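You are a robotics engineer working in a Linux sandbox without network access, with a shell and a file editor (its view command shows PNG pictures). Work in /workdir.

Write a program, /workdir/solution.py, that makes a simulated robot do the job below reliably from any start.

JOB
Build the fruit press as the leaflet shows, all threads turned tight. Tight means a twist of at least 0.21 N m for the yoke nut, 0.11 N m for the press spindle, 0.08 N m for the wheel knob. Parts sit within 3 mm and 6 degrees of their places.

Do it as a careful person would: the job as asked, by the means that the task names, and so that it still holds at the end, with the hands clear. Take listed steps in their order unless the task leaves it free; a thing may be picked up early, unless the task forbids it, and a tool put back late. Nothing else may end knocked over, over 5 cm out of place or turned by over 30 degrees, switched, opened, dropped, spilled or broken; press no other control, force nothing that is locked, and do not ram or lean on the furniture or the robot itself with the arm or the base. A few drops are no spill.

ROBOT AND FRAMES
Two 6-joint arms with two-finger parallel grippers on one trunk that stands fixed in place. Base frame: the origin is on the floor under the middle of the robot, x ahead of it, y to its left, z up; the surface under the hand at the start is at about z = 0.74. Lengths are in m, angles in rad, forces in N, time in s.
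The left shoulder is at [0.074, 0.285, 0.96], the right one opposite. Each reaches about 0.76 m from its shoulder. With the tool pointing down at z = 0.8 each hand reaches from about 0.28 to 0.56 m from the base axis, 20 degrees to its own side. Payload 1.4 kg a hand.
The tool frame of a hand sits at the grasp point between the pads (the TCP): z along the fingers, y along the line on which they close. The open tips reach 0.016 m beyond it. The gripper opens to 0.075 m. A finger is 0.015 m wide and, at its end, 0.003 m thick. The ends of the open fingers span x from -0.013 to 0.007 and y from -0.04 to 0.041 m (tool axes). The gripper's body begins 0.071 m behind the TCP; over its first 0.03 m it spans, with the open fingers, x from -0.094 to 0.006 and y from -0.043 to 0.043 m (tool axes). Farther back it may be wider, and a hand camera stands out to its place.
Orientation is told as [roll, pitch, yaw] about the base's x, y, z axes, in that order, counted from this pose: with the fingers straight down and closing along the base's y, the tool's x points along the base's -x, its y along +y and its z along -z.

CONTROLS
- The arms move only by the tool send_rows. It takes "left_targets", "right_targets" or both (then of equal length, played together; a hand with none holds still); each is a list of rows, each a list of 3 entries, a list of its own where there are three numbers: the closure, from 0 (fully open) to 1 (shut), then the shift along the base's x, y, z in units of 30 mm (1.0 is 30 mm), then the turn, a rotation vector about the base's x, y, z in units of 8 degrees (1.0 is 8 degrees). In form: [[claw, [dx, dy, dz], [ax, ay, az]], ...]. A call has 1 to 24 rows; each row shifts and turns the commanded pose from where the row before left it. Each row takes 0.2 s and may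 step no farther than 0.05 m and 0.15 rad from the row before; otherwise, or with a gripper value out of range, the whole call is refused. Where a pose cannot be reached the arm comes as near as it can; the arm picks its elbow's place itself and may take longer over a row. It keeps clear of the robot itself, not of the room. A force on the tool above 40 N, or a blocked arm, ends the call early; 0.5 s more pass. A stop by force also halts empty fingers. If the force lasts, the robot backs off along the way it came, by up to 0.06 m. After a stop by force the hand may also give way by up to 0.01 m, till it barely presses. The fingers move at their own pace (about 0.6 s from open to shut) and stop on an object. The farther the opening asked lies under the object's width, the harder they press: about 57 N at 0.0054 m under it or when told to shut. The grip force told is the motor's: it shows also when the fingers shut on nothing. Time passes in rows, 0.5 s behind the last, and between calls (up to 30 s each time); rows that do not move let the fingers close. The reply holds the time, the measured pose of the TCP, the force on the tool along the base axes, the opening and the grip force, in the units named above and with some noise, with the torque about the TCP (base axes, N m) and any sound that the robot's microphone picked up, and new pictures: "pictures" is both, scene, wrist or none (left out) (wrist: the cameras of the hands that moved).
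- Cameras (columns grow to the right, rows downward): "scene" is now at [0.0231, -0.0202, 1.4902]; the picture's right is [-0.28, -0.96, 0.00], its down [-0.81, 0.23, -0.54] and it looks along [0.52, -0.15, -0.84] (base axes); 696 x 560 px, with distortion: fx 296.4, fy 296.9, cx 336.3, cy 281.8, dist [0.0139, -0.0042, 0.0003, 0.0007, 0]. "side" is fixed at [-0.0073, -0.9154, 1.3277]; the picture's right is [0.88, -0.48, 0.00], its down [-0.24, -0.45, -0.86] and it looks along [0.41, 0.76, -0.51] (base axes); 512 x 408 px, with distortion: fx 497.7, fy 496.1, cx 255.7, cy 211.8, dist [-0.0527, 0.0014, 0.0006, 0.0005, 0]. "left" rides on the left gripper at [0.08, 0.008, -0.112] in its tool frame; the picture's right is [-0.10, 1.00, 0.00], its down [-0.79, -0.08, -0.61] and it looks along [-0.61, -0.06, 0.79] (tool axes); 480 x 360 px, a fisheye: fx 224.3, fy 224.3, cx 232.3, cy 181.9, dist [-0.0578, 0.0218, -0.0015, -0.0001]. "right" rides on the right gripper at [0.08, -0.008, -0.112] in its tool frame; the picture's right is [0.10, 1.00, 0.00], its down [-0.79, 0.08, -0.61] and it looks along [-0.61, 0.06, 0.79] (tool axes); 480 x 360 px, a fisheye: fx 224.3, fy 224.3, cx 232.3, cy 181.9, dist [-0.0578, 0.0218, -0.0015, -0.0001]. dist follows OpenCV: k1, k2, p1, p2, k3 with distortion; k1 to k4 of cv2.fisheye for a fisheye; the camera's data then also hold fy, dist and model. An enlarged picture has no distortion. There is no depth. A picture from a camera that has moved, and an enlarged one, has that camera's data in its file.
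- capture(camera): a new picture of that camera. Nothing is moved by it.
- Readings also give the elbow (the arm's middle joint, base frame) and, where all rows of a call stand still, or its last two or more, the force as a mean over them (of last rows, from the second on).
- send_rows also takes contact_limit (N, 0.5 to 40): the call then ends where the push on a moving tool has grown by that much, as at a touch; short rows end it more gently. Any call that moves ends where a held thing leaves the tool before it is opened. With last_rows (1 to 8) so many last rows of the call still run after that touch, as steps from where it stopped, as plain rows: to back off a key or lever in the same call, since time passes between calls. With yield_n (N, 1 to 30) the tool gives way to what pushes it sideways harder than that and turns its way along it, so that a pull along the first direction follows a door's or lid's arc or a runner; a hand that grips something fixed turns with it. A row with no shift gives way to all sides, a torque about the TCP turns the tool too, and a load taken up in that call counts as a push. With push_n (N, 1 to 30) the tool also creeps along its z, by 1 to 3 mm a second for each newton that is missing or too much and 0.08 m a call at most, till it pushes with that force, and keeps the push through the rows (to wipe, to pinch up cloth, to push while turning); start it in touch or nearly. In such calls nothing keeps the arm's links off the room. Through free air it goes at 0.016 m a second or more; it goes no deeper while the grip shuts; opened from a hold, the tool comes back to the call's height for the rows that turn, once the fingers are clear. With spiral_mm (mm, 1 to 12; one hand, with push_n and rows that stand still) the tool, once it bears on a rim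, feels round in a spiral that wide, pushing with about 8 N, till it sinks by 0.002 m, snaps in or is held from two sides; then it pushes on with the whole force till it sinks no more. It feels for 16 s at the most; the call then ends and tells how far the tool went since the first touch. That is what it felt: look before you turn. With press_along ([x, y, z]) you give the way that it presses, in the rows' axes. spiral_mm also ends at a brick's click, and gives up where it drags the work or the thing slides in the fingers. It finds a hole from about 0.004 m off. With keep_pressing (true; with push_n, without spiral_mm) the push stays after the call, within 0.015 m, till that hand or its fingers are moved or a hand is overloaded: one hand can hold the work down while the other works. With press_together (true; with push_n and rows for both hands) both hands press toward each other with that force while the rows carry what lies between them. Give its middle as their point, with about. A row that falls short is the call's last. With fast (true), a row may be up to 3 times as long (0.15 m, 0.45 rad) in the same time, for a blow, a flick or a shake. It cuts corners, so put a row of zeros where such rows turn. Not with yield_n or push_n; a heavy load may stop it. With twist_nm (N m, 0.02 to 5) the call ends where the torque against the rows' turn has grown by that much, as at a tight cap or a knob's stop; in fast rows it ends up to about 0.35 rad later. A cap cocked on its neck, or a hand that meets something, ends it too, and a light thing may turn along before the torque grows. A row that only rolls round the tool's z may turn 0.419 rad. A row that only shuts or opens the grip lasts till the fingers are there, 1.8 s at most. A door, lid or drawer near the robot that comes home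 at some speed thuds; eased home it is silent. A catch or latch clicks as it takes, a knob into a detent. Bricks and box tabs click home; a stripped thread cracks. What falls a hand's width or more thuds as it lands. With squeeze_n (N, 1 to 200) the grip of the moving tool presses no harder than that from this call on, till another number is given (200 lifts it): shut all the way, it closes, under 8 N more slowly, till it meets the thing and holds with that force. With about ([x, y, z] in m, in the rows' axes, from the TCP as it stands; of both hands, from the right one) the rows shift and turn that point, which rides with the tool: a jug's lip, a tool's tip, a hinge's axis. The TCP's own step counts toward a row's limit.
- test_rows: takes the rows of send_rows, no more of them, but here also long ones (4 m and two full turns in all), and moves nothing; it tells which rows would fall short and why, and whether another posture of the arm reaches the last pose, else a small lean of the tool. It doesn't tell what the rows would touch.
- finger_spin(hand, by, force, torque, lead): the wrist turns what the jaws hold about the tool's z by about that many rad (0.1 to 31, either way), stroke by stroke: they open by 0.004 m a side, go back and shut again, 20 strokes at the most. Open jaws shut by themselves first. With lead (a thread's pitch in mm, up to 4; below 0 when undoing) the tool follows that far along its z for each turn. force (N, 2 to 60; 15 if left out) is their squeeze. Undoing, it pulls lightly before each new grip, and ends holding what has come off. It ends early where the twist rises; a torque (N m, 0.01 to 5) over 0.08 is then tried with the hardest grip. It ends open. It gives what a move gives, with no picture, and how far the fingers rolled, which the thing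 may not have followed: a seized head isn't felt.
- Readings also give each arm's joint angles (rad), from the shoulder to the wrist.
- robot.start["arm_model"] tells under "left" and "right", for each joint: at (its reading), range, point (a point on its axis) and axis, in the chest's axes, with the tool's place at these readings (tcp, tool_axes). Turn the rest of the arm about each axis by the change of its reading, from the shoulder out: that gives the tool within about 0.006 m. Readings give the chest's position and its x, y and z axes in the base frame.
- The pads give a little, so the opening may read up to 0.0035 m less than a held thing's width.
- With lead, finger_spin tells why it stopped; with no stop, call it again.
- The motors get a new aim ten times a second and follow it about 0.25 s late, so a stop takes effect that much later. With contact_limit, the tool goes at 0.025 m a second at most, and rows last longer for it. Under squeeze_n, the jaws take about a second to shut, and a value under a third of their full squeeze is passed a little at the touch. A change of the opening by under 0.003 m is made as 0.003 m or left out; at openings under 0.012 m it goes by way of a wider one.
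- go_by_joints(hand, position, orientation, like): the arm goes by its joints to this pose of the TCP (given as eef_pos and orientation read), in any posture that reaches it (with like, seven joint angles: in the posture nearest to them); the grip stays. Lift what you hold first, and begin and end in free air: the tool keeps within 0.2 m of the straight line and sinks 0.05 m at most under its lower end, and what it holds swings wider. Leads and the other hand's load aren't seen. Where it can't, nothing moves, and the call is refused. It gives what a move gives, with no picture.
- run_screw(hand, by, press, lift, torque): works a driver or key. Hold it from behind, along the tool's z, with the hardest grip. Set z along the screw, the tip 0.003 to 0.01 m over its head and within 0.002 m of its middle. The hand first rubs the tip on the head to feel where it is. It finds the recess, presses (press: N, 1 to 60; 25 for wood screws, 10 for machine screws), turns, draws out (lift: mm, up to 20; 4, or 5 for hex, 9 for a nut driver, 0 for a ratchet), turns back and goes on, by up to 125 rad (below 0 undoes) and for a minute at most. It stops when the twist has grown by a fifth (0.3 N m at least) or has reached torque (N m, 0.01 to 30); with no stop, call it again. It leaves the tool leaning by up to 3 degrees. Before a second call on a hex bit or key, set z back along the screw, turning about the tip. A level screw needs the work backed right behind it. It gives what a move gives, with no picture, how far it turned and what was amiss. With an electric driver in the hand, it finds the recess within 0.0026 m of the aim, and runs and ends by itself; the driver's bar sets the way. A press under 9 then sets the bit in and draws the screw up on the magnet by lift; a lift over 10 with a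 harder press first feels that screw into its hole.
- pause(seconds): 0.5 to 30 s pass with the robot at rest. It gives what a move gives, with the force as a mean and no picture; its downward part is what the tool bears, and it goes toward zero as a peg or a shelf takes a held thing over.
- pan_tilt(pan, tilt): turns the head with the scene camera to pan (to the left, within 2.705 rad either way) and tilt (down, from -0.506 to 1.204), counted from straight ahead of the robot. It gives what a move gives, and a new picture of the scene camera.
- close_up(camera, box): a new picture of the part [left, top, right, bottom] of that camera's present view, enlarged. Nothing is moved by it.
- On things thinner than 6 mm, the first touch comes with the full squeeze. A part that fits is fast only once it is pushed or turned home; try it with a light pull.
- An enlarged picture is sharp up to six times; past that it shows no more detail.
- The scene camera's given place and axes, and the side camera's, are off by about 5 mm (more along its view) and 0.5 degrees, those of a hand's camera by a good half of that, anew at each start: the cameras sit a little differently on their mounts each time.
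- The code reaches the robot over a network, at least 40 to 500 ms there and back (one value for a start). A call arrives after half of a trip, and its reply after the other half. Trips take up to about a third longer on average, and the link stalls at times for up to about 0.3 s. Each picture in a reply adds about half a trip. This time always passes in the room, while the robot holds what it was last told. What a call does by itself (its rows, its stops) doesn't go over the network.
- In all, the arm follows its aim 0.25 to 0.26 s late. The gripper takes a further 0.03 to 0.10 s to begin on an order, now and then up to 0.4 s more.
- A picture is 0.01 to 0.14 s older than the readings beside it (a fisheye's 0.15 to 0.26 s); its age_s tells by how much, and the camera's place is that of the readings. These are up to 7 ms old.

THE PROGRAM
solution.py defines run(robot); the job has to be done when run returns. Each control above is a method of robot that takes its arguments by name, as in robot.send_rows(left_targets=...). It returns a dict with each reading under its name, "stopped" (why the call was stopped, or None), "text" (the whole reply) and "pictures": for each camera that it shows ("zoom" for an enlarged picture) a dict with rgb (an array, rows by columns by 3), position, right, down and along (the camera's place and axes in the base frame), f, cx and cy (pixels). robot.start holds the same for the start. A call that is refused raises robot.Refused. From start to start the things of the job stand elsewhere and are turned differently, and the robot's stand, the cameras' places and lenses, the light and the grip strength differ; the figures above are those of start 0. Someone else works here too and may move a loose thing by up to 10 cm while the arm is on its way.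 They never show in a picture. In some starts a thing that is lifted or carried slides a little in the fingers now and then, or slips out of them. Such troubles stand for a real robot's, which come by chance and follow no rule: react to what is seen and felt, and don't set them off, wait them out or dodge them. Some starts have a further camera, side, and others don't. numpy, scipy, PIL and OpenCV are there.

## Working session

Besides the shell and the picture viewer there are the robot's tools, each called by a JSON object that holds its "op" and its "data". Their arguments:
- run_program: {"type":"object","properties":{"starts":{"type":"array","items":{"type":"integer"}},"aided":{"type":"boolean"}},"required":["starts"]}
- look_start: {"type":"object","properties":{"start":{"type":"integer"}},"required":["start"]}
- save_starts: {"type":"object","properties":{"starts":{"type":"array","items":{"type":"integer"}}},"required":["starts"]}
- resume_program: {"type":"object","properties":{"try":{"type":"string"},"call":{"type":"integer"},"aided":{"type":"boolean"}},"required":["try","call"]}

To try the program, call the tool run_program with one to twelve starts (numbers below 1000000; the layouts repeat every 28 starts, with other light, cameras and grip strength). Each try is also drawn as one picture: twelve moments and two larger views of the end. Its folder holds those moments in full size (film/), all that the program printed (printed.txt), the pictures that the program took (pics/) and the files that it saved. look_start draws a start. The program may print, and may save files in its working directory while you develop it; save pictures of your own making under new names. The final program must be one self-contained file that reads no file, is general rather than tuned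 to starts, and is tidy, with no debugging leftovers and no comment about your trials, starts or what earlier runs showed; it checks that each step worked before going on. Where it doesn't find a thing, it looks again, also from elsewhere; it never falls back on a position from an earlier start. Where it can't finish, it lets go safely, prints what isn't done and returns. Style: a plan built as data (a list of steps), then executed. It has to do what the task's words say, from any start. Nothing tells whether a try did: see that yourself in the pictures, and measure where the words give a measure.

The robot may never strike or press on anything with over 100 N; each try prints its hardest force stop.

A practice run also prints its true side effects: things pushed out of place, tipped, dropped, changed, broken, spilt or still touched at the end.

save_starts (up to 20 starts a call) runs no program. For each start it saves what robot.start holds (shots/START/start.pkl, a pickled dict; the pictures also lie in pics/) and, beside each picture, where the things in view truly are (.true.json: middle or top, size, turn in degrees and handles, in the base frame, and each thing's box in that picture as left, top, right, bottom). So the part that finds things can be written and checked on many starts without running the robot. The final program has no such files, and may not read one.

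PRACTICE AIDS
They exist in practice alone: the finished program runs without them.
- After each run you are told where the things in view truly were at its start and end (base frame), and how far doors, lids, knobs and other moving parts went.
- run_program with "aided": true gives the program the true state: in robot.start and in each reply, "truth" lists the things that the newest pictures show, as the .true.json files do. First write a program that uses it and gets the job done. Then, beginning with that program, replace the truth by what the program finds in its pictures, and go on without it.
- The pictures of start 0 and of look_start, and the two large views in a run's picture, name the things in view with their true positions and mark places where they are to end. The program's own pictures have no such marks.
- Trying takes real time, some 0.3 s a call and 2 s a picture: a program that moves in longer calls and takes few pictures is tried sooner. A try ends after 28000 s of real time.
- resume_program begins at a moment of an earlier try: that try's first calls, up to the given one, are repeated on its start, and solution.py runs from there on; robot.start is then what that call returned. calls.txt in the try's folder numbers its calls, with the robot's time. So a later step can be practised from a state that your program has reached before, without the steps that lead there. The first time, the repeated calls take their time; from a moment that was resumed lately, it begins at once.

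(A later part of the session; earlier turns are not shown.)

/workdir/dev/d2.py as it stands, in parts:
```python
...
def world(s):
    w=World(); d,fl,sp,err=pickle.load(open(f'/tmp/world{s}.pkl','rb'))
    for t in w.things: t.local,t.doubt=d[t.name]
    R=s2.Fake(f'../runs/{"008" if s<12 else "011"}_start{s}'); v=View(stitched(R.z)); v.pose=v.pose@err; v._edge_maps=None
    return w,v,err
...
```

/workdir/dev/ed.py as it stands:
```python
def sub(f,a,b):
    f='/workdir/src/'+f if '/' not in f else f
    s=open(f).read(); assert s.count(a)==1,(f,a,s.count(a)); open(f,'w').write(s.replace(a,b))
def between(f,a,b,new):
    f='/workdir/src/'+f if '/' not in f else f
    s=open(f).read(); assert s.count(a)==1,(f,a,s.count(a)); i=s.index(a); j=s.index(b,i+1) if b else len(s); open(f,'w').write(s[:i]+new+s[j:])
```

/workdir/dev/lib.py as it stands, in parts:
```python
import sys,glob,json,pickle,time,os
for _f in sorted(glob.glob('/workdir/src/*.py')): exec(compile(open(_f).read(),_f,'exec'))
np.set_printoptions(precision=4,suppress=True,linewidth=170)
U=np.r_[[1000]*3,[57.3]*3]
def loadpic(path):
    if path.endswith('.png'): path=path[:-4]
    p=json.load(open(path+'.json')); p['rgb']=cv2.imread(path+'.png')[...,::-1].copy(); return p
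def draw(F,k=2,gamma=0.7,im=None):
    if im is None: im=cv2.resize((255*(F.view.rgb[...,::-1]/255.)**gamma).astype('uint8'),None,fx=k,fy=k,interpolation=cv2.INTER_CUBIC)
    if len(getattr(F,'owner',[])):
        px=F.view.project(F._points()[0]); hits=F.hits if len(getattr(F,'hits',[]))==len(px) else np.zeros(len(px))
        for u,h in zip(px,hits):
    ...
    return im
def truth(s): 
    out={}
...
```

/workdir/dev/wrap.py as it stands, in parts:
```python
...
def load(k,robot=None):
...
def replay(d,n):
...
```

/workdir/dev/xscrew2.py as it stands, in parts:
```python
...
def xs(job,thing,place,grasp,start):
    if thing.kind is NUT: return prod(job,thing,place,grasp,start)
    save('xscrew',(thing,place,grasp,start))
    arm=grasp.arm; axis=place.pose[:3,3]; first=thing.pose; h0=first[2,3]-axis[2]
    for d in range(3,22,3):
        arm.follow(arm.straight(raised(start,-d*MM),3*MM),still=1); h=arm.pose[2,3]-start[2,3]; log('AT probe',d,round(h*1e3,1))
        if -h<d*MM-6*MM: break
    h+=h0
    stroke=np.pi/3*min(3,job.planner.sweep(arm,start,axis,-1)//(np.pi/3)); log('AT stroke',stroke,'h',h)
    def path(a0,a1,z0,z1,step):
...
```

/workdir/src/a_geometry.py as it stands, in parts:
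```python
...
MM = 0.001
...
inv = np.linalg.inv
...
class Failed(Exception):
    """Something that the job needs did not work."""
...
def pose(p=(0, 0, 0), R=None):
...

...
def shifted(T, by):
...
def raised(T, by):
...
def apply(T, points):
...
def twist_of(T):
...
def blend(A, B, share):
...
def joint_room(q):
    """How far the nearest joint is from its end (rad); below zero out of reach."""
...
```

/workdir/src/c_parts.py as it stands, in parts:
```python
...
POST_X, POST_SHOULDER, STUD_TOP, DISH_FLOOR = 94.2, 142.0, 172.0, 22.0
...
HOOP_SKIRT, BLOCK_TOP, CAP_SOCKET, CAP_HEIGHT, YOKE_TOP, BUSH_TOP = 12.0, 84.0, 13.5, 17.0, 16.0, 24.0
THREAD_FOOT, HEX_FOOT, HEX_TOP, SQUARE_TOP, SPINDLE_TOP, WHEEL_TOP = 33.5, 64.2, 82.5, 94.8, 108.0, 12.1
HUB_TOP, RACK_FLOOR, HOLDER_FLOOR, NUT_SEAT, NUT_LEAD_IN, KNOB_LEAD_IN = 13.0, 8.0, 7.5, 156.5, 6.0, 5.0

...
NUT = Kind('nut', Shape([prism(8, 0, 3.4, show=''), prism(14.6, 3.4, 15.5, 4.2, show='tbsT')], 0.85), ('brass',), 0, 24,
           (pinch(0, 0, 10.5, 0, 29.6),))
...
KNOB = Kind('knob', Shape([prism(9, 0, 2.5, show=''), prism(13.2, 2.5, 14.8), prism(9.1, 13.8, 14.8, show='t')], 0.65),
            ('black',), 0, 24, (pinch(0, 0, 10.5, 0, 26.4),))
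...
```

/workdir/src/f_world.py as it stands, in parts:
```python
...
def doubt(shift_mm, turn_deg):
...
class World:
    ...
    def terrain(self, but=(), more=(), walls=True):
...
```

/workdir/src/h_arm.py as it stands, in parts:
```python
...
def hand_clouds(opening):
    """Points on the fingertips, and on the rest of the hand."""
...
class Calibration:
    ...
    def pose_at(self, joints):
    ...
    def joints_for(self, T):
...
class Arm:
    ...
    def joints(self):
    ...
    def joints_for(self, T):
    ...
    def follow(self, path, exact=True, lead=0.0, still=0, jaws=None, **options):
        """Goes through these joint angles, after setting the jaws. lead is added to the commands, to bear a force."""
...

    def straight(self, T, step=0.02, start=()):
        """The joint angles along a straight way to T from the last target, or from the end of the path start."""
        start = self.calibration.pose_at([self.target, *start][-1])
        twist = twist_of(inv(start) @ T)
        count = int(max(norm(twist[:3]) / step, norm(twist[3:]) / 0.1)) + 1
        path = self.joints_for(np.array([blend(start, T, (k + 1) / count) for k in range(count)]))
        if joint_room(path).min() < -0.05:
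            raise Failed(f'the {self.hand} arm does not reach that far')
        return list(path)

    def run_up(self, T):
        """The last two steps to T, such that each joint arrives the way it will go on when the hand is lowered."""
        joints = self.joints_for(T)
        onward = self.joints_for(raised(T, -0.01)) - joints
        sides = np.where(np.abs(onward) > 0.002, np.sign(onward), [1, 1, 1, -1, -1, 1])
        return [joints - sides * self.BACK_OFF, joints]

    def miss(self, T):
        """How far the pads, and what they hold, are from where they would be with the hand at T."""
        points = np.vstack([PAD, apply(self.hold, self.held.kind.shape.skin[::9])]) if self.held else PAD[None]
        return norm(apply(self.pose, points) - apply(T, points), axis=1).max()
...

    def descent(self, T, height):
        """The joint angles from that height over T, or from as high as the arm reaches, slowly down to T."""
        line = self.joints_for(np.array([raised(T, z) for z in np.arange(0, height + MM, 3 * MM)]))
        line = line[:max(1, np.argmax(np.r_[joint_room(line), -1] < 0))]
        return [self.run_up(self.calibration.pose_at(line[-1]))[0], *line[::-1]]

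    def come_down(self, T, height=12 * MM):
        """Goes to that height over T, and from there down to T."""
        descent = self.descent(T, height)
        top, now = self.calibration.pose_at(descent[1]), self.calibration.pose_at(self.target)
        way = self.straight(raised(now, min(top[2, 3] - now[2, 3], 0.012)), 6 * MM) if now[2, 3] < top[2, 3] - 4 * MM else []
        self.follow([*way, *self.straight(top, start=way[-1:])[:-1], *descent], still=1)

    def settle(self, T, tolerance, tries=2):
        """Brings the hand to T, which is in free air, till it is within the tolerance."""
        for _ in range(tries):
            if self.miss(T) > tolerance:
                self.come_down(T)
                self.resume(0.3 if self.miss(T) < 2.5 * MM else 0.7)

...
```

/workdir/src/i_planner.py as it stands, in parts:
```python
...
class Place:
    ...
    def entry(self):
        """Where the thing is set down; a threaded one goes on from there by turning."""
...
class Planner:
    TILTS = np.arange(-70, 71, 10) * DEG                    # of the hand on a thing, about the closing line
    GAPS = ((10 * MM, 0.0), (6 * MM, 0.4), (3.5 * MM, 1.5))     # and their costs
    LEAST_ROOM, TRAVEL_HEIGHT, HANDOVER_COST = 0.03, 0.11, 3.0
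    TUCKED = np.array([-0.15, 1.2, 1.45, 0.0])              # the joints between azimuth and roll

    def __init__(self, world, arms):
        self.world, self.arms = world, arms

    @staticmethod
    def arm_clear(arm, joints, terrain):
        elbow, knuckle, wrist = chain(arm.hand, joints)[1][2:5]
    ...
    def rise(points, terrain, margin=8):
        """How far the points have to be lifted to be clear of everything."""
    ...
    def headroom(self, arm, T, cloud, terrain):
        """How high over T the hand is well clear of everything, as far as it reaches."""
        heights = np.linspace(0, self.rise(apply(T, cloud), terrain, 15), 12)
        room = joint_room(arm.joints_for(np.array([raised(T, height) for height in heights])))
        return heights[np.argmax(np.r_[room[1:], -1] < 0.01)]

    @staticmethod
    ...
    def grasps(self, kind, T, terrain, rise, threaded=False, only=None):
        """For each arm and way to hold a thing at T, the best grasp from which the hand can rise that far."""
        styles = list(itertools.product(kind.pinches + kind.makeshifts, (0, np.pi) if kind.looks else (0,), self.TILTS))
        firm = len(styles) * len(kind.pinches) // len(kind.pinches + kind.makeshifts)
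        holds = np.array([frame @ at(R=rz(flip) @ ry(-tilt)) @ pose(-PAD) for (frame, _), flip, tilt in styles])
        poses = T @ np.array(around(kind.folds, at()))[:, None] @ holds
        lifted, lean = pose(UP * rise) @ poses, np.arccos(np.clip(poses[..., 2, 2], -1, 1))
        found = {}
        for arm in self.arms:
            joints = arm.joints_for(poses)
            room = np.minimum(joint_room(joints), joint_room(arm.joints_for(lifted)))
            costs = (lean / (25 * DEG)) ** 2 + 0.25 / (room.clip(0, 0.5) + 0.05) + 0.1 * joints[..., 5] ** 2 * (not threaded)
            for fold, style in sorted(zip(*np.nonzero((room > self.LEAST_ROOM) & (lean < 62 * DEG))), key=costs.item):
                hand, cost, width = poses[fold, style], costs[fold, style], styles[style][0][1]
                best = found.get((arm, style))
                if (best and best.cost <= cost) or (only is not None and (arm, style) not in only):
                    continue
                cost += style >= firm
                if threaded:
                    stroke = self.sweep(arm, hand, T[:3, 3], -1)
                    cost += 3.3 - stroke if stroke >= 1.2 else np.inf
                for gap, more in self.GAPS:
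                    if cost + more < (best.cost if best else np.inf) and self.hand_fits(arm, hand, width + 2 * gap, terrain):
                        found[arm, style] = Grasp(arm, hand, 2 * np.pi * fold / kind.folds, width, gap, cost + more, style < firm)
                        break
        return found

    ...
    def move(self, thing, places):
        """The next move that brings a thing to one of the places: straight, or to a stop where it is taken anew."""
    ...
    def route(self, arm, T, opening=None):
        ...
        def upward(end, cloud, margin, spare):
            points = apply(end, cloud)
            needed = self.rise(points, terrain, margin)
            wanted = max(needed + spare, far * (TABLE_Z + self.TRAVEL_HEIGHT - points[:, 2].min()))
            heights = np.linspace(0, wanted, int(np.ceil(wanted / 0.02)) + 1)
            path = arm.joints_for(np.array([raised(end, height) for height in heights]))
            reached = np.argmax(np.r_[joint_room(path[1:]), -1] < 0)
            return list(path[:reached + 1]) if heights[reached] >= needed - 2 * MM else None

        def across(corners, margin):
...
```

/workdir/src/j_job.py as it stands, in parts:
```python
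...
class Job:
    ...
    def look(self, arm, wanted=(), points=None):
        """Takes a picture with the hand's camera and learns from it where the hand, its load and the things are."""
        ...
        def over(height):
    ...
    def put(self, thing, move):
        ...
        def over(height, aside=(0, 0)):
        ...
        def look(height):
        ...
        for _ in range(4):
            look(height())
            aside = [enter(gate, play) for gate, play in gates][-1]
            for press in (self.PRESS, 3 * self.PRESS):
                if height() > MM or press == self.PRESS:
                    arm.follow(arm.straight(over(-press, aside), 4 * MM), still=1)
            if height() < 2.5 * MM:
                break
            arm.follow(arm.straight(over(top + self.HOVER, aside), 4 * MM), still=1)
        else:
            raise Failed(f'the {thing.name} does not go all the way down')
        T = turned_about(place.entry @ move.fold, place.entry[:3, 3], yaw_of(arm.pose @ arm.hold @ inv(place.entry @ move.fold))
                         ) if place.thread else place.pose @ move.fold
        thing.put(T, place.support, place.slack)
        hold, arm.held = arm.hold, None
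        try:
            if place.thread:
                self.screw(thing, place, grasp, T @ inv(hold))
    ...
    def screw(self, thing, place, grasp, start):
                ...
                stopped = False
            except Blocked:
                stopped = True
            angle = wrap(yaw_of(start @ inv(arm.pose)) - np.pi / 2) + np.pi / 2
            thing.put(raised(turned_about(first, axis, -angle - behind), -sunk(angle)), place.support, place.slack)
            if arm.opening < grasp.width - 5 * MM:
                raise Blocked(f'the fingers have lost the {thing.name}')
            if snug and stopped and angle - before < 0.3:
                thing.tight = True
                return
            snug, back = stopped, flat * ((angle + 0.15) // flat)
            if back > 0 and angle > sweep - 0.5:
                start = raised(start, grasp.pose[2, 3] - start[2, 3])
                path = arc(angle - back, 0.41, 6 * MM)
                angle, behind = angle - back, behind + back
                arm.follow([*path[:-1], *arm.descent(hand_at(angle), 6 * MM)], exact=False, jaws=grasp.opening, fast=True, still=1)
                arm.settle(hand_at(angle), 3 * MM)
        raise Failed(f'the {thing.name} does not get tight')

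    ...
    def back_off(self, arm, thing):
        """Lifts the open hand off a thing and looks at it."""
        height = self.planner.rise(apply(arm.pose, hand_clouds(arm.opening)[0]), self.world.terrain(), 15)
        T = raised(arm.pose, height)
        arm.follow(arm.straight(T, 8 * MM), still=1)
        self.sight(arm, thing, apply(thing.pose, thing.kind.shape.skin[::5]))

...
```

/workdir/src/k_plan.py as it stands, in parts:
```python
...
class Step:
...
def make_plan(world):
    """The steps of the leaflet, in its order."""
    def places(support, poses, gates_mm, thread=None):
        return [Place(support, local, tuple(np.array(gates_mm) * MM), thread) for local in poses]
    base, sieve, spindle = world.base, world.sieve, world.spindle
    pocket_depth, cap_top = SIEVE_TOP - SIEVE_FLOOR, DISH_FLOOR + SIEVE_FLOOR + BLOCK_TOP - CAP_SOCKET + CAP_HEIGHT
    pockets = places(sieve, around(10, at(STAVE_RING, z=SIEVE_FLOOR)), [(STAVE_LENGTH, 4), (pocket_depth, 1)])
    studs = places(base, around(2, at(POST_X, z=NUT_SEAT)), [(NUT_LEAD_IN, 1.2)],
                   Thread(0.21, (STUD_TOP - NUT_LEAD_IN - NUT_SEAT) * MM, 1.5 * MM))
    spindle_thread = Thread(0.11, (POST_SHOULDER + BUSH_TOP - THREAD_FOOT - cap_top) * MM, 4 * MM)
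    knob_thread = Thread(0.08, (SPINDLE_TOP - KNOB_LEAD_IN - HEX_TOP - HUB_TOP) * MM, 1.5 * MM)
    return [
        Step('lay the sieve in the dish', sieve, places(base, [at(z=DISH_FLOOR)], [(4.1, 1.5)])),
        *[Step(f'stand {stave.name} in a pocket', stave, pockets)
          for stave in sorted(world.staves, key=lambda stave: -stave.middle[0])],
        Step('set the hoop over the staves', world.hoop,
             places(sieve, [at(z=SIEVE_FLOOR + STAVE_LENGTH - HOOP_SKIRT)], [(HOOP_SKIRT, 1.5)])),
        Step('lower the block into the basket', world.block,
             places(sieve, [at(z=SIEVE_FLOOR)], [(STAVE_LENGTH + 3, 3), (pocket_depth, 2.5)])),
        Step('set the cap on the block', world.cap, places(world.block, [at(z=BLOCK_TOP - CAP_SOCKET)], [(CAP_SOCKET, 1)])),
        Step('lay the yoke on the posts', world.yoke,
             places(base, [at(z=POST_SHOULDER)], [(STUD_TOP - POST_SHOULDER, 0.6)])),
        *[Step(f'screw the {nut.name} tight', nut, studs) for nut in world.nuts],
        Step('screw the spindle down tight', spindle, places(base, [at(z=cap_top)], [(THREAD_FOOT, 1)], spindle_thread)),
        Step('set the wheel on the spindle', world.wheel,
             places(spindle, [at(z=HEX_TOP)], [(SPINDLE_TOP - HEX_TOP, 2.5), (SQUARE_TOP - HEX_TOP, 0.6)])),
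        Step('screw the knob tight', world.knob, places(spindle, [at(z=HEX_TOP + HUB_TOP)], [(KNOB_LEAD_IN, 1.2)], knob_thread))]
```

```bash
cd /workdir/dev; export OMP_NUM_THREADS=1 OPENBLAS_NUM_THREADS=1; sed -n 120,173p ../src/a_geometry.py; cat > /tmp/q.py <<'EOF'
from wrap import *
os.chdir('/tmp')
job,n,(thing,move)=load('3e70ee936b8c')
job,arm,a,k=replay('/workdir/runs/028_start3',455); job.look(arm,*a,**k)
w=job.world; place=make_plan(w)[18].places[0]
print(arm.joints, joint_room(arm.joints), arm.target)
print('plan',move.give.pose[:3,3],arm.joints_for(move.give.pose),arm.joints_for(raised(move.give.pose,.034)))
for h in (0,20,30,35,40,45):
    T=shifted(place.entry@move.fold,[0,0,h*MM])@inv(arm.hold); q=arm.joints_for(T); print(h,T[:3,3],q,joint_room(q))
print(arm.pose[:3,3])
EOF
PYTHONPATH=. python3 /tmp/q.py
```

```text
# Joints, alike for both arms: azimuth, shoulder, elbow, wrist pitch, wrist side tilt, roll.

SHOULDER = {'left': np.array([0.06, 0.3, 0.96]), 'right': np.array([0.06, -0.3, 0.96])}
WRIST = np.array([0.044, 0.0, 0.1663])
UPPER_ARM, FOREARM, FOREARM_BEND, WRIST_LINK = 0.264, np.hypot(0.245, 0.06), np.arctan2(0.245, 0.06), 0.074
STRAIGHT_ELBOW = np.pi / 2 - FOREARM_BEND
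JOINT_LOW = np.array([-2.58, -1.5359, STRAIGHT_ELBOW + 0.15, -1.5359, -1.5359, -2.0595])
JOINT_HIGH = np.array([2.58, 2.0595, 3.0543, 1.5359, 1.5359, 2.0595])


def chain(hand, q):
    """The hand's pose, and a point on and the direction of each joint's axis."""
    turn, pitch = rz(q[0]), q[1] + q[2] + q[3] - np.pi
    shoulder = SHOULDER[hand] + turn @ [0.02, 0, 0]
    elbow = shoulder + turn @ ry(q[1]) @ UP * UPPER_ARM
    knuckle = elbow + turn @ ry(q[1] + q[2] - STRAIGHT_ELBOW) @ UP * FOREARM
    link = turn @ ry(pitch)
    wrist = knuckle - link[:, 2] * WRIST_LINK
    R = link @ rx(q[4]) @ rz(q[5])
    points = np.array([SHOULDER[hand], shoulder, elbow, knuckle, wrist, wrist])
    axes = np.array([UP, turn[:, 1], turn[:, 1], turn[:, 1], link[:, 0], R[:, 2]])
    return pose(wrist - R @ WRIST, R), points, axes


def forward(hand, q):
    return chain(hand, q)[0]


def jacobian(hand, q):
    """How the grasp point moves and the hand turns with each joint, in the base's axes."""
    T, points, axes = chain(hand, q)
    return np.vstack([np.cross(axes, T[:3, 3] - points).T, axes.T])


def inverse(hand, T):
    """Joint angles for one or many poses of the hand; beyond the arm's length the elbow comes out bent backwards."""
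    wrist = T[..., :3, 3] + T[..., :3, :3] @ WRIST - SHOULDER[hand]
    azimuth = np.arctan2(wrist[..., 1], wrist[..., 0])
    c, s = np.cos(azimuth)[..., None], np.sin(azimuth)[..., None]
    outward, across = c * T[..., 0, :3] + s * T[..., 1, :3], c * T[..., 1, :3] - s * T[..., 0, :3]
    pitch = np.arctan2(outward[..., 2], T[..., 2, 2])
    x = np.hypot(wrist[..., 0], wrist[..., 1]) - 0.02 + WRIST_LINK * np.sin(pitch)
    z = wrist[..., 2] + WRIST_LINK * np.cos(pitch)
    cosine = (x * x + z * z - UPPER_ARM ** 2 - FOREARM ** 2) / (2 * UPPER_ARM * FOREARM)
    bend = np.arccos(np.clip(cosine, -1, 1)) - np.sqrt(np.maximum(2 * cosine - 2, 0))
    shoulder = np.arctan2(x, z) - np.arctan2(FOREARM * np.sin(bend), UPPER_ARM + FOREARM * np.cos(bend))
    elbow = bend + STRAIGHT_ELBOW
    return np.stack([azimuth, shoulder, elbow, pitch + np.pi - shoulder - elbow,
                     -np.arcsin(np.clip(across[..., 2], -1, 1)), np.arctan2(across[..., 0], across[..., 1])], -1)


def joint_room(q):
    """How far the nearest joint is from its end (rad); below zero out of reach."""
    return np.minimum(q - JOINT_LOW, JOINT_HIGH - q).min(-1)Traceback (most recent call last):
  File "/tmp/q.py", line 1, in <module>
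    from wrap import *
  File "/workdir/dev/wrap.py", line 1, in <module>
    import lib
  File "/workdir/dev/lib.py", line 2, in <module>
    for _f in sorted(glob.glob('/workdir/src/*.py')): exec(compile(open(_f).read(),_f,'exec'))
                                                      ~~~~^^^^^^^^^^^^^^^^^^^^^^^^^^^^^^^^^^^^
  File "/workdir/src/a_geometry.py", line 12, in <module>
    import cv2
ModuleNotFoundError: No module named 'cv2'
```

```bash
cd /workdir/dev; export OMP_NUM_THREADS=1 OPENBLAS_NUM_THREADS=1; echo $PYTHONPATH; cp /tmp/q.py ./tmpq.py; python3 tmpq.py
```

```text
[-0.9348  0.9221  0.4195  1.5357 -0.0356 -0.1151] 0.0002311961294751974 [-0.9348  0.9208  0.4174  1.5367 -0.0356 -0.1151]
plan [ 0.3445 -0.094   0.9548] [-0.9324  0.772   0.8384  1.239  -0.0374 -0.1116] [-0.9321  0.8547  0.5464  1.4469 -0.0375 -0.1118]
0 [ 0.3459 -0.0933  0.9548] [-0.9314  0.779   0.8253  1.2486 -0.0338 -0.1229] 0.2872525518822475
20 [ 0.3459 -0.0933  0.9748] [-0.9312  0.8164  0.6758  1.36   -0.0339 -0.1231] 0.17590346182530836
30 [ 0.3459 -0.0933  0.9848] [-0.9311  0.8491  0.5732  1.4293 -0.0339 -0.1231] 0.10655420046360731
35 [ 0.3459 -0.0933  0.9898] [-0.9311  0.873   0.5067  1.4716 -0.0339 -0.1232] 0.06426671308537313
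40 [ 0.3459 -0.0933  0.9948] [-0.9311  0.9083  0.4167  1.5258 -0.0339 -0.1232] 0.010093309558113495
45 [ 0.3459 -0.0933  0.9998] [-0.931   1.0321  0.1444  1.6728 -0.0339 -0.1233] -0.24579946799161795
[ 0.3425 -0.0928  0.9872]
```

```bash
cd /workdir/dev; cat > e_.py <<'EOF'
from ed import *
between('h_arm.py','    def straight(self','    def run_up(','''    def straight(self, T, step=0.02, start=()):
        """The joint angles along a straight way to T from the last target, or from the end of the path start."""
        start = self.calibration.pose_at([self.target, *start][-1])
        twist = twist_of(inv(start) @ T)
        count = int(max(norm(twist[:3]) / step, norm(twist[3:]) / 0.1)) + 1
        path = self.joints_for(np.array([blend(start, T, (k + 1) / count) for k in range(count)]))
        if joint_room(path[-1]) < -0.05:
            raise Failed(f'the {self.hand} arm does not reach that far')
        return list(path[joint_room(path) >= -0.05])

    def line_up(self, T, height, step):
        """The joint angles from T straight up by that height, or as far as the arm reaches."""
        heights = np.linspace(0, height, int(np.ceil(height / step - 1e-6)) + 1)
        line = self.joints_for(np.array([raised(T, z) for z in heights]))
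        return list(line[:1 + np.argmax(np.r_[joint_room(line[1:]), -1] < 0)])

    def lift(self, height, step=8 * MM):
        self.follow(self.line_up(self.calibration.pose_at(self.target), max(height, 0), step)[1:], still=1)

''')
between('h_arm.py','    def descent(self','    def settle(','''    def descent(self, T, height):
        """The joint angles from that height over T slowly down to T."""
        line = self.line_up(T, height, 3 * MM)
        return [self.run_up(self.calibration.pose_at(line[-1]))[0], *line[::-1]]

    def come_down(self, T, height=12 * MM):
        """Goes to that height over T, and from there down to T."""
        descent = self.descent(T, height)
        top, now = self.calibration.pose_at(descent[1]), self.calibration.pose_at(self.target)
        below = top[2, 3] - now[2, 3]
        way = self.line_up(now, below, max(6 * MM, below / 4))[1:] if below > 4 * MM else []
        self.follow([*way, *self.straight(top, start=way[-1:])[:-1], *descent], still=1)

''')
sub('j_job.py',"            arm.follow(arm.straight(over(top + self.HOVER, aside), 4 * MM), still=1)\n","            arm.lift(top + self.HOVER + 3 * self.PRESS, 5 * MM)\n")
sub('j_job.py',"""        height = self.planner.rise(apply(arm.pose, hand_clouds(arm.opening)[0]), self.world.terrain(), 15)
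        T = raised(arm.pose, height)
        arm.follow(arm.straight(T, 8 * MM), still=1)
""","""        arm.lift(self.planner.rise(apply(arm.pose, hand_clouds(arm.opening)[0]), self.world.terrain(), 15))
""")
sub('i_planner.py',"""            heights = np.linspace(0, wanted, int(np.ceil(wanted / 0.02)) + 1)
            path = arm.joints_for(np.array([raised(end, height) for height in heights]))
            reached = np.argmax(np.r_[joint_room(path[1:]), -1] < 0)
            return list(path[:reached + 1]) if heights[reached] >= needed - 2 * MM else None
""","""            reached = arm.calibration.pose_at(arm.line_up(end, wanted, 2 * MM)[-1])[2, 3] - end[2, 3]
            return arm.line_up(end, max(reached - 0.1 * MM, 0), 0.02) if reached >= needed - 2 * MM else None
""")
sub('i_planner.py',"""        heights = np.linspace(0, self.rise(apply(T, cloud), terrain, 15), 12)
        room = joint_room(arm.joints_for(np.array([raised(T, height) for height in heights])))
        return heights[np.argmax(np.r_[room[1:], -1] < 0.01)]
""","""        heights = np.linspace(0, self.rise(apply(T, cloud), terrain, 15), 24)
        room = joint_room(arm.joints_for(np.array([raised(T, height) for height in heights])))
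        return heights[np.argmax(np.r_[room[1:], -1] < 0.02)]
""")
sub('i_planner.py',"""        lifted, lean = pose(UP * rise) @ poses, np.arccos(np.clip(poses[..., 2, 2], -1, 1))
""","""        lean = np.arccos(np.clip(poses[..., 2, 2], -1, 1))
""")
sub('i_planner.py',"""            room = np.minimum(joint_room(joints), joint_room(arm.joints_for(lifted)))
            costs = (lean / (25 * DEG)) ** 2 + 0.25 / (room.clip(0, 0.5) + 0.05) + 0.1 * joints[..., 5] ** 2 * (not threaded)
""","""            room, spare = (np.minimum(joint_room(joints), joint_room(arm.joints_for(pose(UP * height) @ poses)))
                           for height in (rise, rise + self.SPARE_HEIGHT))
            costs = (lean / (25 * DEG)) ** 2 + 0.1 * joints[..., 5] ** 2 * (not threaded)
            costs += sum(0.15 / (free.clip(0, 0.5) + 0.05) for free in (room, spare))
""")
sub('i_planner.py',"LEAST_ROOM, TRAVEL_HEIGHT, HANDOVER_COST = 0.03, 0.11, 3.0","LEAST_ROOM, SPARE_HEIGHT, TRAVEL_HEIGHT, HANDOVER_COST = 0.03, 0.016, 0.11, 3.0")
sub('c_parts.py',"NUT_SEAT, NUT_LEAD_IN, KNOB_LEAD_IN = 13.0, 8.0, 7.5, 156.5, 6.0, 5.0","NUT_SEAT = 13.0, 8.0, 7.5, 156.5\nNUT_LEAD_IN, SPINDLE_LEAD_IN, KNOB_LEAD_IN = 6.0, 3.7, 5.0")
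sub('k_plan.py',"(POST_SHOULDER + BUSH_TOP - THREAD_FOOT - cap_top)","(POST_SHOULDER + BUSH_TOP - THREAD_FOOT - SPINDLE_LEAD_IN - cap_top)")
sub('k_plan.py',"[(THREAD_FOOT, 1)]","[(THREAD_FOOT + SPINDLE_LEAD_IN, 1)]")
sub('j_job.py',"""                thing.tight = True
""","""                thing.tight = True
                thing.doubt = np.r_[thing.doubt[:5], 45 * DEG]
""")
sub('/workdir/dev/xscrew2.py',"if thing.kind is NUT:","if thing.kind is not KNOB:")
EOF
python3 e_.py; cd ..; for d in runs/0{09,1[0-9],2[0-9]}_*; do [ -f $d/log.txt ] && echo $d $(grep -c "CARRY" $d/log.txt) $(grep -c "left the tool" $d/log.txt) $(grep -c "MISSING" $d/log.txt) $(grep -i -c "thud" $d/log.txt); done | awk '$2>0'; grep -h "left the tool\|thud" runs/01*/log.txt | cut -c1-220
```

```text
runs/013_start5 1 2 0 0
runs/014_start2 6 0 0 0
runs/014_start5 1 0 0 0
runs/017_start0 2 0 0 0
runs/017_start2 5 0 2 0
runs/017_start3 3 0 0 0
runs/017_start5 2 2 0 0
runs/018_start0 14 0 0 0
runs/018_start2 3 0 1 0
runs/018_start3 11 0 0 0
runs/018_start5 9 0 0 0
runs/028_start3 9 0 0 0
[25] TEXT stopped in row 7 (right hand): the held thing left the tool; the commanded pose is now the measured one stopped in row 7 (right hand): the held thing left the tool; the commanded pose is now the measured one
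lib.Blocked: the right arm stopped in row 7 (right hand): the held thing left the tool; the commanded pose is now the measured one
[42] TEXT stopped in row 6 (right hand): the held thing left the tool; the commanded pose is now the measured one stopped in row 6 (right hand): the held thing left the tool; the commanded pose is now the measured one
lib.Blocked: the right arm stopped in row 6 (right hand): the held thing left the tool; the commanded pose is now the measured one
```

```bash
cd /workdir/dev; cat p1.py truthw.py allsurvey.sh s2.py; ls /workdir/shots /workdir/runs/011_start12 /workdir/runs/011_start12/pics | head -60
```

```text
from lib import *
from s2 import topmap
class R0:
    def __init__(s,n): s.start=pickle.load(open(f'/workdir/shots/{n}/start.pkl','rb'))
def load(n):
    w=World(); P,w.floor,w.spare,_=pickle.load(open(f'/tmp/world{n}.pkl','rb'))
    for t in w.things: t.local,t.doubt=P[t.name]
    fix={7:{w.cap:(0.385,0.098),w.nuts[1]:(0.363,0.033),w.knob:(0.352,-0.03)},1:{w.cap:(0.21,-0.287)},12:{w.wheel:(0.2,0.55)}}
    for t,xy in fix.get(n,{}).items(): t.put(flat(*xy),None,ON_TABLE)
    r=R0(n); arms=[Arm(r,h) for h in HANDS]; return w,arms,Planner(w,arms)
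def sim(pl,th,mv):
    a=mv.take.arm; out=f'{a.hand[0]}{np.degrees(tilt_of(mv.take.pose)):.0f}'+('' if mv.take.firm else 'm')+('' if mv.take.gap>.009 else f'g{mv.take.gap*1e3:.0f}')+('' if mv.give.gap>.009 else f'G{mv.give.gap*1e3:.0f}')
    for b in pl.arms:
        if b is not a: b.target=np.array([0,-0.3,0.97,1.37,0,0])
    a.held=None; a.opening=mv.take.opening; a.set_opening(a.opening); n=0
    try:
        n+=sum(map(len,pl.route(a,mv.take.pose)))
    except Failed as e: out+='!take'
    a.target=a.joints_for(mv.take.pose); a.hold=inv(mv.take.pose)@th.pose; a.held=th; th.local=None; th.support=None; a.opening=mv.take.width
    try: n+=sum(map(len,pl.route(a,mv.give.pose)))
    except Failed as e: out+='!give'
    a.target=a.joints_for(mv.give.pose); th.put(mv.give.pose@a.hold,mv.place.support,SEATED); a.held=None
    if mv.place.thread: out+=f's{pl.sweep(a,mv.give.pose,th.pose[:3,3],-1):.1f}'; th.put(raised(th.pose,-mv.place.thread.travel),th.support,SEATED)
    return out+f'/{mv.cost:.0f}'
if __name__=='__main__':
  for n in map(int,sys.argv[1:]):
    t0=time.time(); w,arms,pl=load(n); line=[]; used=set()
    for a in arms: a.target=np.array([0,-0.3,0.97,1.37,0,0])
    goal,way=pl.site(); d=goal[:3,3]-w.base.pose[:3,3]
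    print(n,'drag',(d[:2]*1e3).round(),'dist',[float(round(norm(goal[:2,3]-SHOULDER[h][:2]),3)) for h in HANDS],[t.name for t in way],round(time.time()-t0,1))
    try:
        if norm(d)>0:
            keep=[(BASE.shape,blend(w.base.pose,goal,k)) for k in np.linspace(0,1,6)]
            for t in way: line.append(t.name+':'+sim(pl,t,pl.move_aside(t,keep,goal[:3,3])))
            g=pl.pull(goal); line.append(f'pull {g.arm.hand} {np.degrees(tilt_of(g.pose)):.0f}'); w.base.local=goal
        cv2.imwrite(f'../v/m{n}.png',topmap(w,3))
        for st in make_plan(w):
            o=[]
            for k in range(3):
                mv=pl.move(st.thing,[p for p in st.places if p not in used]); o.append(sim(pl,st.thing,mv))
                if mv.place in st.places: used.add(mv.place); break
            line.append((st.thing.name.split()[-1]+':' if st.thing.kind is not STAVE else '')+'>'.join(o))
    except Failed as e: line.append('FAILED '+str(e))
    print('   ',' '.join(line),round(time.time()-t0),'s',flush=True)
from shapes_p import *
import pickle
PB,OB,_=pickle.load(open('/workdir/dev/ba1.pkl','rb'))
PB['sieve']['dot']=1.5; PB['hoop']['h']=15; PB['hoop']['t']=12
SHP={n:build(n,p) for n,p in PB.items()}
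def world_from_truth(tr):
    O={};k=0;st=[]
    for t in tr:
        c=t['centre']; y=np.radians(t['yaw']); n=t['name']
        if n=='press base': O['base']=('base',flat(c[0],c[1],y+0)@at(0,12.5)) if abs(wrap(y+np.pi/2))<1.5 else None
        if n=='sieve base': O['sieve']=('sieve',flat(c[0],c[1],y))
        if n=='top hoop': O['hoop']=('hoop',flat(c[0],c[1],y))
        if n=='press block': O['block']=('block',flat(c[0],c[1]))
        if n=='thrust cap': O['cap']=('cap',flat(c[0],c[1]))
        if n=='press yoke': O['yoke']=('yoke',flat(c[0],c[1],y))
        if n=='beech stave': O[f'stave{k}']=('stave',flat(c[0],c[1],y,.748)); k+=1; st.append(c); ys=y
    if k==10: O['rack']=('rack',flat(*np.mean(st,0)[:2],ys))
    return O
if __name__=='__main__':
    mv,tr=pickle.load(open('../runs/010_start0/mv.pkl','rb')); O=world_from_truth(tr)
    for n in O: print(n,(O[n][1][:3,3]-OB[n][1][:3,3])*1000,np.degrees(yaw_of(O[n][1])),np.degrees(yaw_of(OB[n][1])))
    for s in PB: print(s,{k:round(float(v),1) for k,v in PB[s].items()})
export OMP_NUM_THREADS=1 OPENBLAS_NUM_THREADS=1; cd /workdir/dev
python3 s2.py 008_start{0..9} > /tmp/sa.txt 2>&1 & python3 s2.py 008_start{10,11} 011_start{12..19} > /tmp/sb.txt 2>&1; wait; cat /tmp/sa.txt /tmp/sb.txt | sed 's/array//g'
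from lib import *
class Fake:
    def __init__(s,d):
        s.full=loadpic(sorted(glob.glob(d+'/pics/*_scene.png'))[-1]); s.z=[p for p in map(loadpic,sorted(glob.glob(d+'/pics/*zoom.png'))) if p['position'][2]>1.4]; s.i=0; s.boxes=[]
    def capture(s,camera): return {'pictures':{'scene':s.full}}
def survey(d):
    R=Fake(d); w=World(); H=Head(R,w)
    def enl(whole,points): px=whole.project(points); R.boxes=[px.min(0).round(),px.max(0).round()]; H.v=H._view(stitched(R.z)); return H.v
    H.enlarged=enl; fits=[]; f0=w.fit; w.fit=lambda *a,**k:(fits.append(f0(*a,**k)),fits[-1])[1]
    H.survey(); return w,H,fits[-1],R
def topmap(w,k=2):
    T=w.terrain(); im=cv2.applyColorMap(np.clip(np.sqrt(T.heights/800.)*255,0,255).astype('uint8'),cv2.COLORMAP_JET)
    im[(np.kron(w.spare>0,np.ones((5,5)))>0)&(T.heights==0)]=(200,200,200)
    return im[::-1,::-1][::k,::k].copy()
if __name__=='__main__':
  for d in sys.argv[1:]:
    t0=time.time(); w,H,F,R=survey('../runs/'+d); s=int(d.split('start')[1]); errs=[]
    names={'press base':w.base,'sieve base':w.sieve,'top hoop':w.hoop,'press block':w.block,'thrust cap':w.cap,'press yoke':w.yoke}
    for t in truth(s%28):
        th=names.get(t['name'])
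        if th and th.located: errs.append(np.round((th.middle[:2]-t['centre'][:2])*1000).astype(int).tolist())
    print(d,round(time.time()-t0,1),'missing',[t.name for t in w.things if not t.located],'match',' '.join(f'{t.match*100:.0f}' for t in w.things),'yaw',round(np.degrees(yaw_of(w.base.pose))),'err',np.mean(errs,0).round(),np.abs(errs-np.mean(errs,0)).max().round(),R.boxes)
    cv2.imwrite(f'../v/s{s}.png',draw(F,1)); cv2.imwrite(f'../v/m{s}.png',topmap(w,3))
    pickle.dump(({t.name:(t.local,t.doubt) for t in w.things},w.floor,w.spare,H.error),open(f'/tmp/world{s}.pkl','wb'))
/workdir/runs/011_start12:
calls.txt
film
film.png
log.pkl
pics
printed.txt
solution.py

/workdir/runs/011_start12/pics:
000_left.json
000_left.png
000_right.json
000_right.png
000_scene.json
000_scene.png
000_side.json
000_side.png
002_zoom.json
002_zoom.png
003_zoom.json
003_zoom.png
005_zoom.json
005_zoom.png
006_zoom.json
006_zoom.png
009_scene.json
009_scene.png
010_zoom.json
010_zoom.png
011_zoom.json
011_zoom.png
012_zoom.json
012_zoom.png
013_zoom.json
013_zoom.png
014_zoom.json
014_zoom.png
015_zoom.json
015_zoom.png
016_zoom.json
016_zoom.png
017_zoom.json
017_zoom.png
018_zoom.json
018_zoom.png

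/workdir/shots:
0
1
10
11
12
13
14
15
16
17
18
19
```

View /workdir/runs/017_start5/film.png

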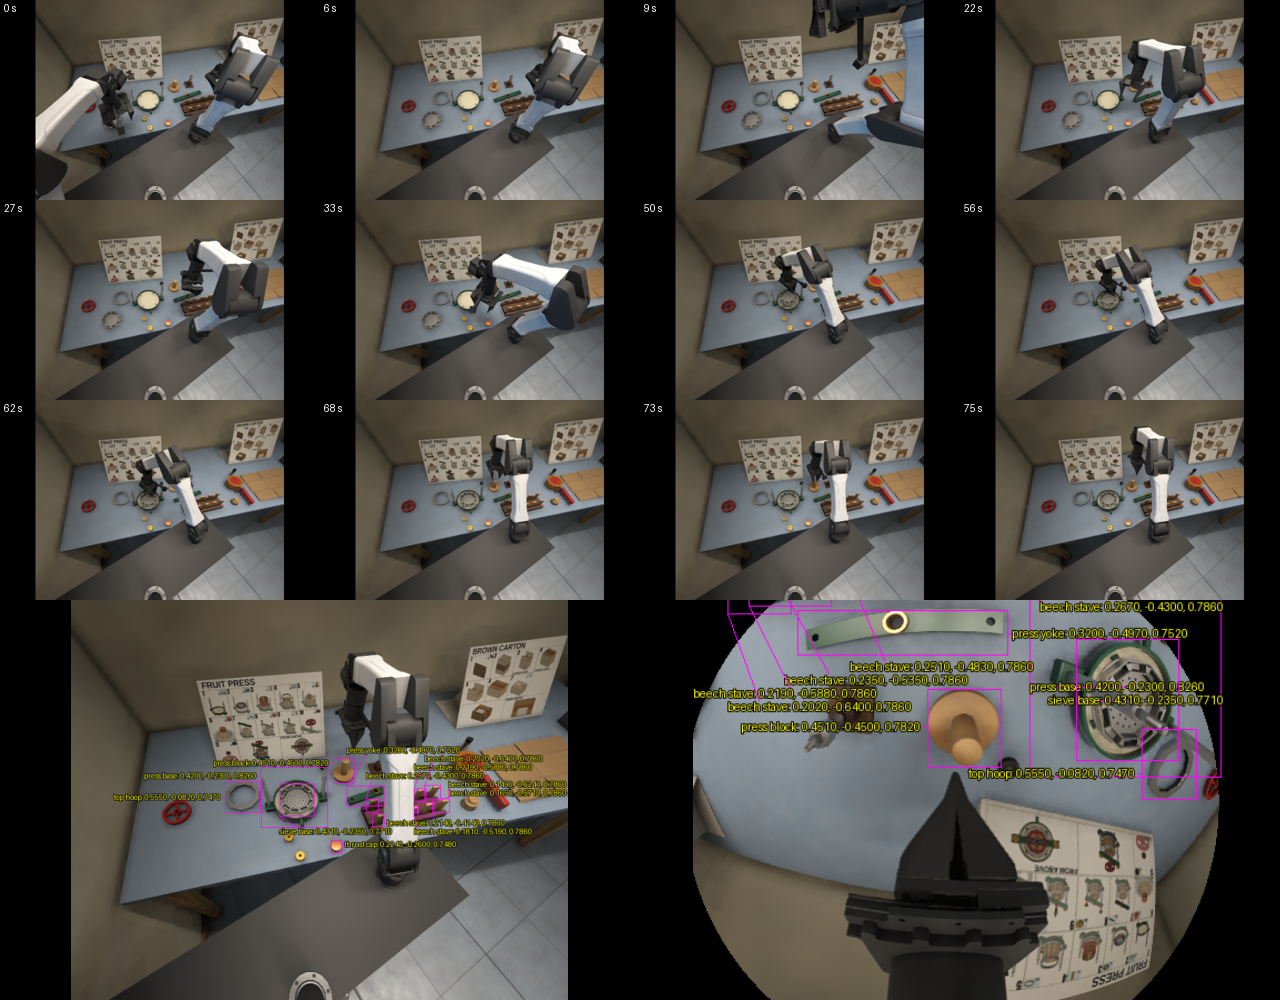

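```bash
cd /workdir; grep -B4 -A3 "\] TEXT stopped" runs/013_start5/log.txt runs/017_start5/log.txt | cut -c1-150 | cut -d/ -f3-; grep "^2[3-6] \|^4[0-3] " runs/013_start5/calls.txt runs/017_start5/calls.txt; bash dev/allsurvey.sh | cut -c1-175
```

```text
log.txt-[22]  r rows3 z43 lag (-1.4 -0.4 -0.6) (-0.1 -0.1 -0.1) F (-1 -0 1) M (0.04 0.01 -0.01) w33.9
log.txt-[23]  r rows5 z24 lag (-2.6 -0.6 -1.0) (-0.4 0.5 0.0) F (-1 -1 2) M (0.00 0.00 -0.03) w33.9
log.txt-[24]  r rows1 z24 lag (0.4 1.1 0.1) (0.3 -0.1 -0.1) F (1 -0 1) M (-0.08 0.05 -0.03) w14.5
log.txt-[24] STATE put 5a9a18b2d46c call 24 t 40.6
log.txt:[25] TEXT stopped in row 7 (right hand): the held thing left the tool; the commanded pose is now the measured one stopped in r
log.txt-[25] Traceback (most recent call last):
log.txt-  File "solution.py", line 9, in run
log.txt-    log('STEP',step.text); job.do(step)
--
log.txt-[39]  r rows9 z109 lag (1.5 1.0 -1.2) (0.3 -0.2 -0.0) F (-0 0 1) M (0.00 -0.03 -0.07) w47.3
log.txt-[40]  r rows4 z84 lag (0.3 1.0 -2.0) (0.5 0.1 0.1) F (-2 1 -0) M (0.00 -0.04 -0.04) w47.3
log.txt-[41]  r rows1 z84 lag (0.2 -0.4 0.1) (-0.3 -0.1 0.0) F (0 -1 1) M (0.08 0.02 -0.02) w26.7
log.txt-[41] STATE put 90e9f7b8e4e4 call 41 t 73.1
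log.txt:[42] TEXT stopped in row 6 (right hand): the held thing left the tool; the commanded pose is now the measured one stopped in r
log.txt-[42] Traceback (most recent call last):
log.txt-  File "solution.py", line 10, in run
log.txt-    log('STEP',step.text); job.do(step)
runs/013_start5/calls.txt:23 39.7 s send_rows
runs/013_start5/calls.txt:24 40.6 s send_rows
runs/013_start5/calls.txt:25 42.9 s send_rows
runs/017_start5/calls.txt:23 41.7 s send_rows
runs/017_start5/calls.txt:24 42.7 s send_rows
runs/017_start5/calls.txt:25 44.8 s send_rows
runs/017_start5/calls.txt:26 49.6 s send_rows
runs/017_start5/calls.txt:40 72.1 s send_rows
runs/017_start5/calls.txt:41 73.1 s send_rows
runs/017_start5/calls.txt:42 74.9 s send_rows
Traceback (most recent call last):
  File "/workdir/dev/s2.py", line 22, in <module>
    print(d,round(time.time()-t0,1),'missing',[t.name for t in w.things if not t.located],'match',' '.join(f'{t.match*100:.0f}' for t in w.things),'yaw',round(np.degrees(yaw_o
                                                                                                  ~~~~~~~~^^^^^^^^^^^^^^^^^^^^^^^^^^^^^^^^^^^^^^^^
  File "/workdir/dev/s2.py", line 22, in <genexpr>
    print(d,round(time.time()-t0,1),'missing',[t.name for t in w.things if not t.located],'match',' '.join(f'{t.match*100:.0f}' for t in w.things),'yaw',round(np.degrees(yaw_o
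                                                                                                              ^^^^^^^
AttributeError: 'Thing' object has no attribute 'match'
Traceback (most recent call last):
  File "/workdir/dev/s2.py", line 22, in <module>
    print(d,round(time.time()-t0,1),'missing',[t.name for t in w.things if not t.located],'match',' '.join(f'{t.match*100:.0f}' for t in w.things),'yaw',round(np.degrees(yaw_o
                                                                                                  ~~~~~~~~^^^^^^^^^^^^^^^^^^^^^^^^^^^^^^^^^^^^^^^^
  File "/workdir/dev/s2.py", line 22, in <genexpr>
    print(d,round(time.time()-t0,1),'missing',[t.name for t in w.things if not t.located],'match',' '.join(f'{t.match*100:.0f}' for t in w.things),'yaw',round(np.degrees(yaw_o
                                                                                                              ^^^^^^^
AttributeError: 'Thing' object has no attribute 'match'
```

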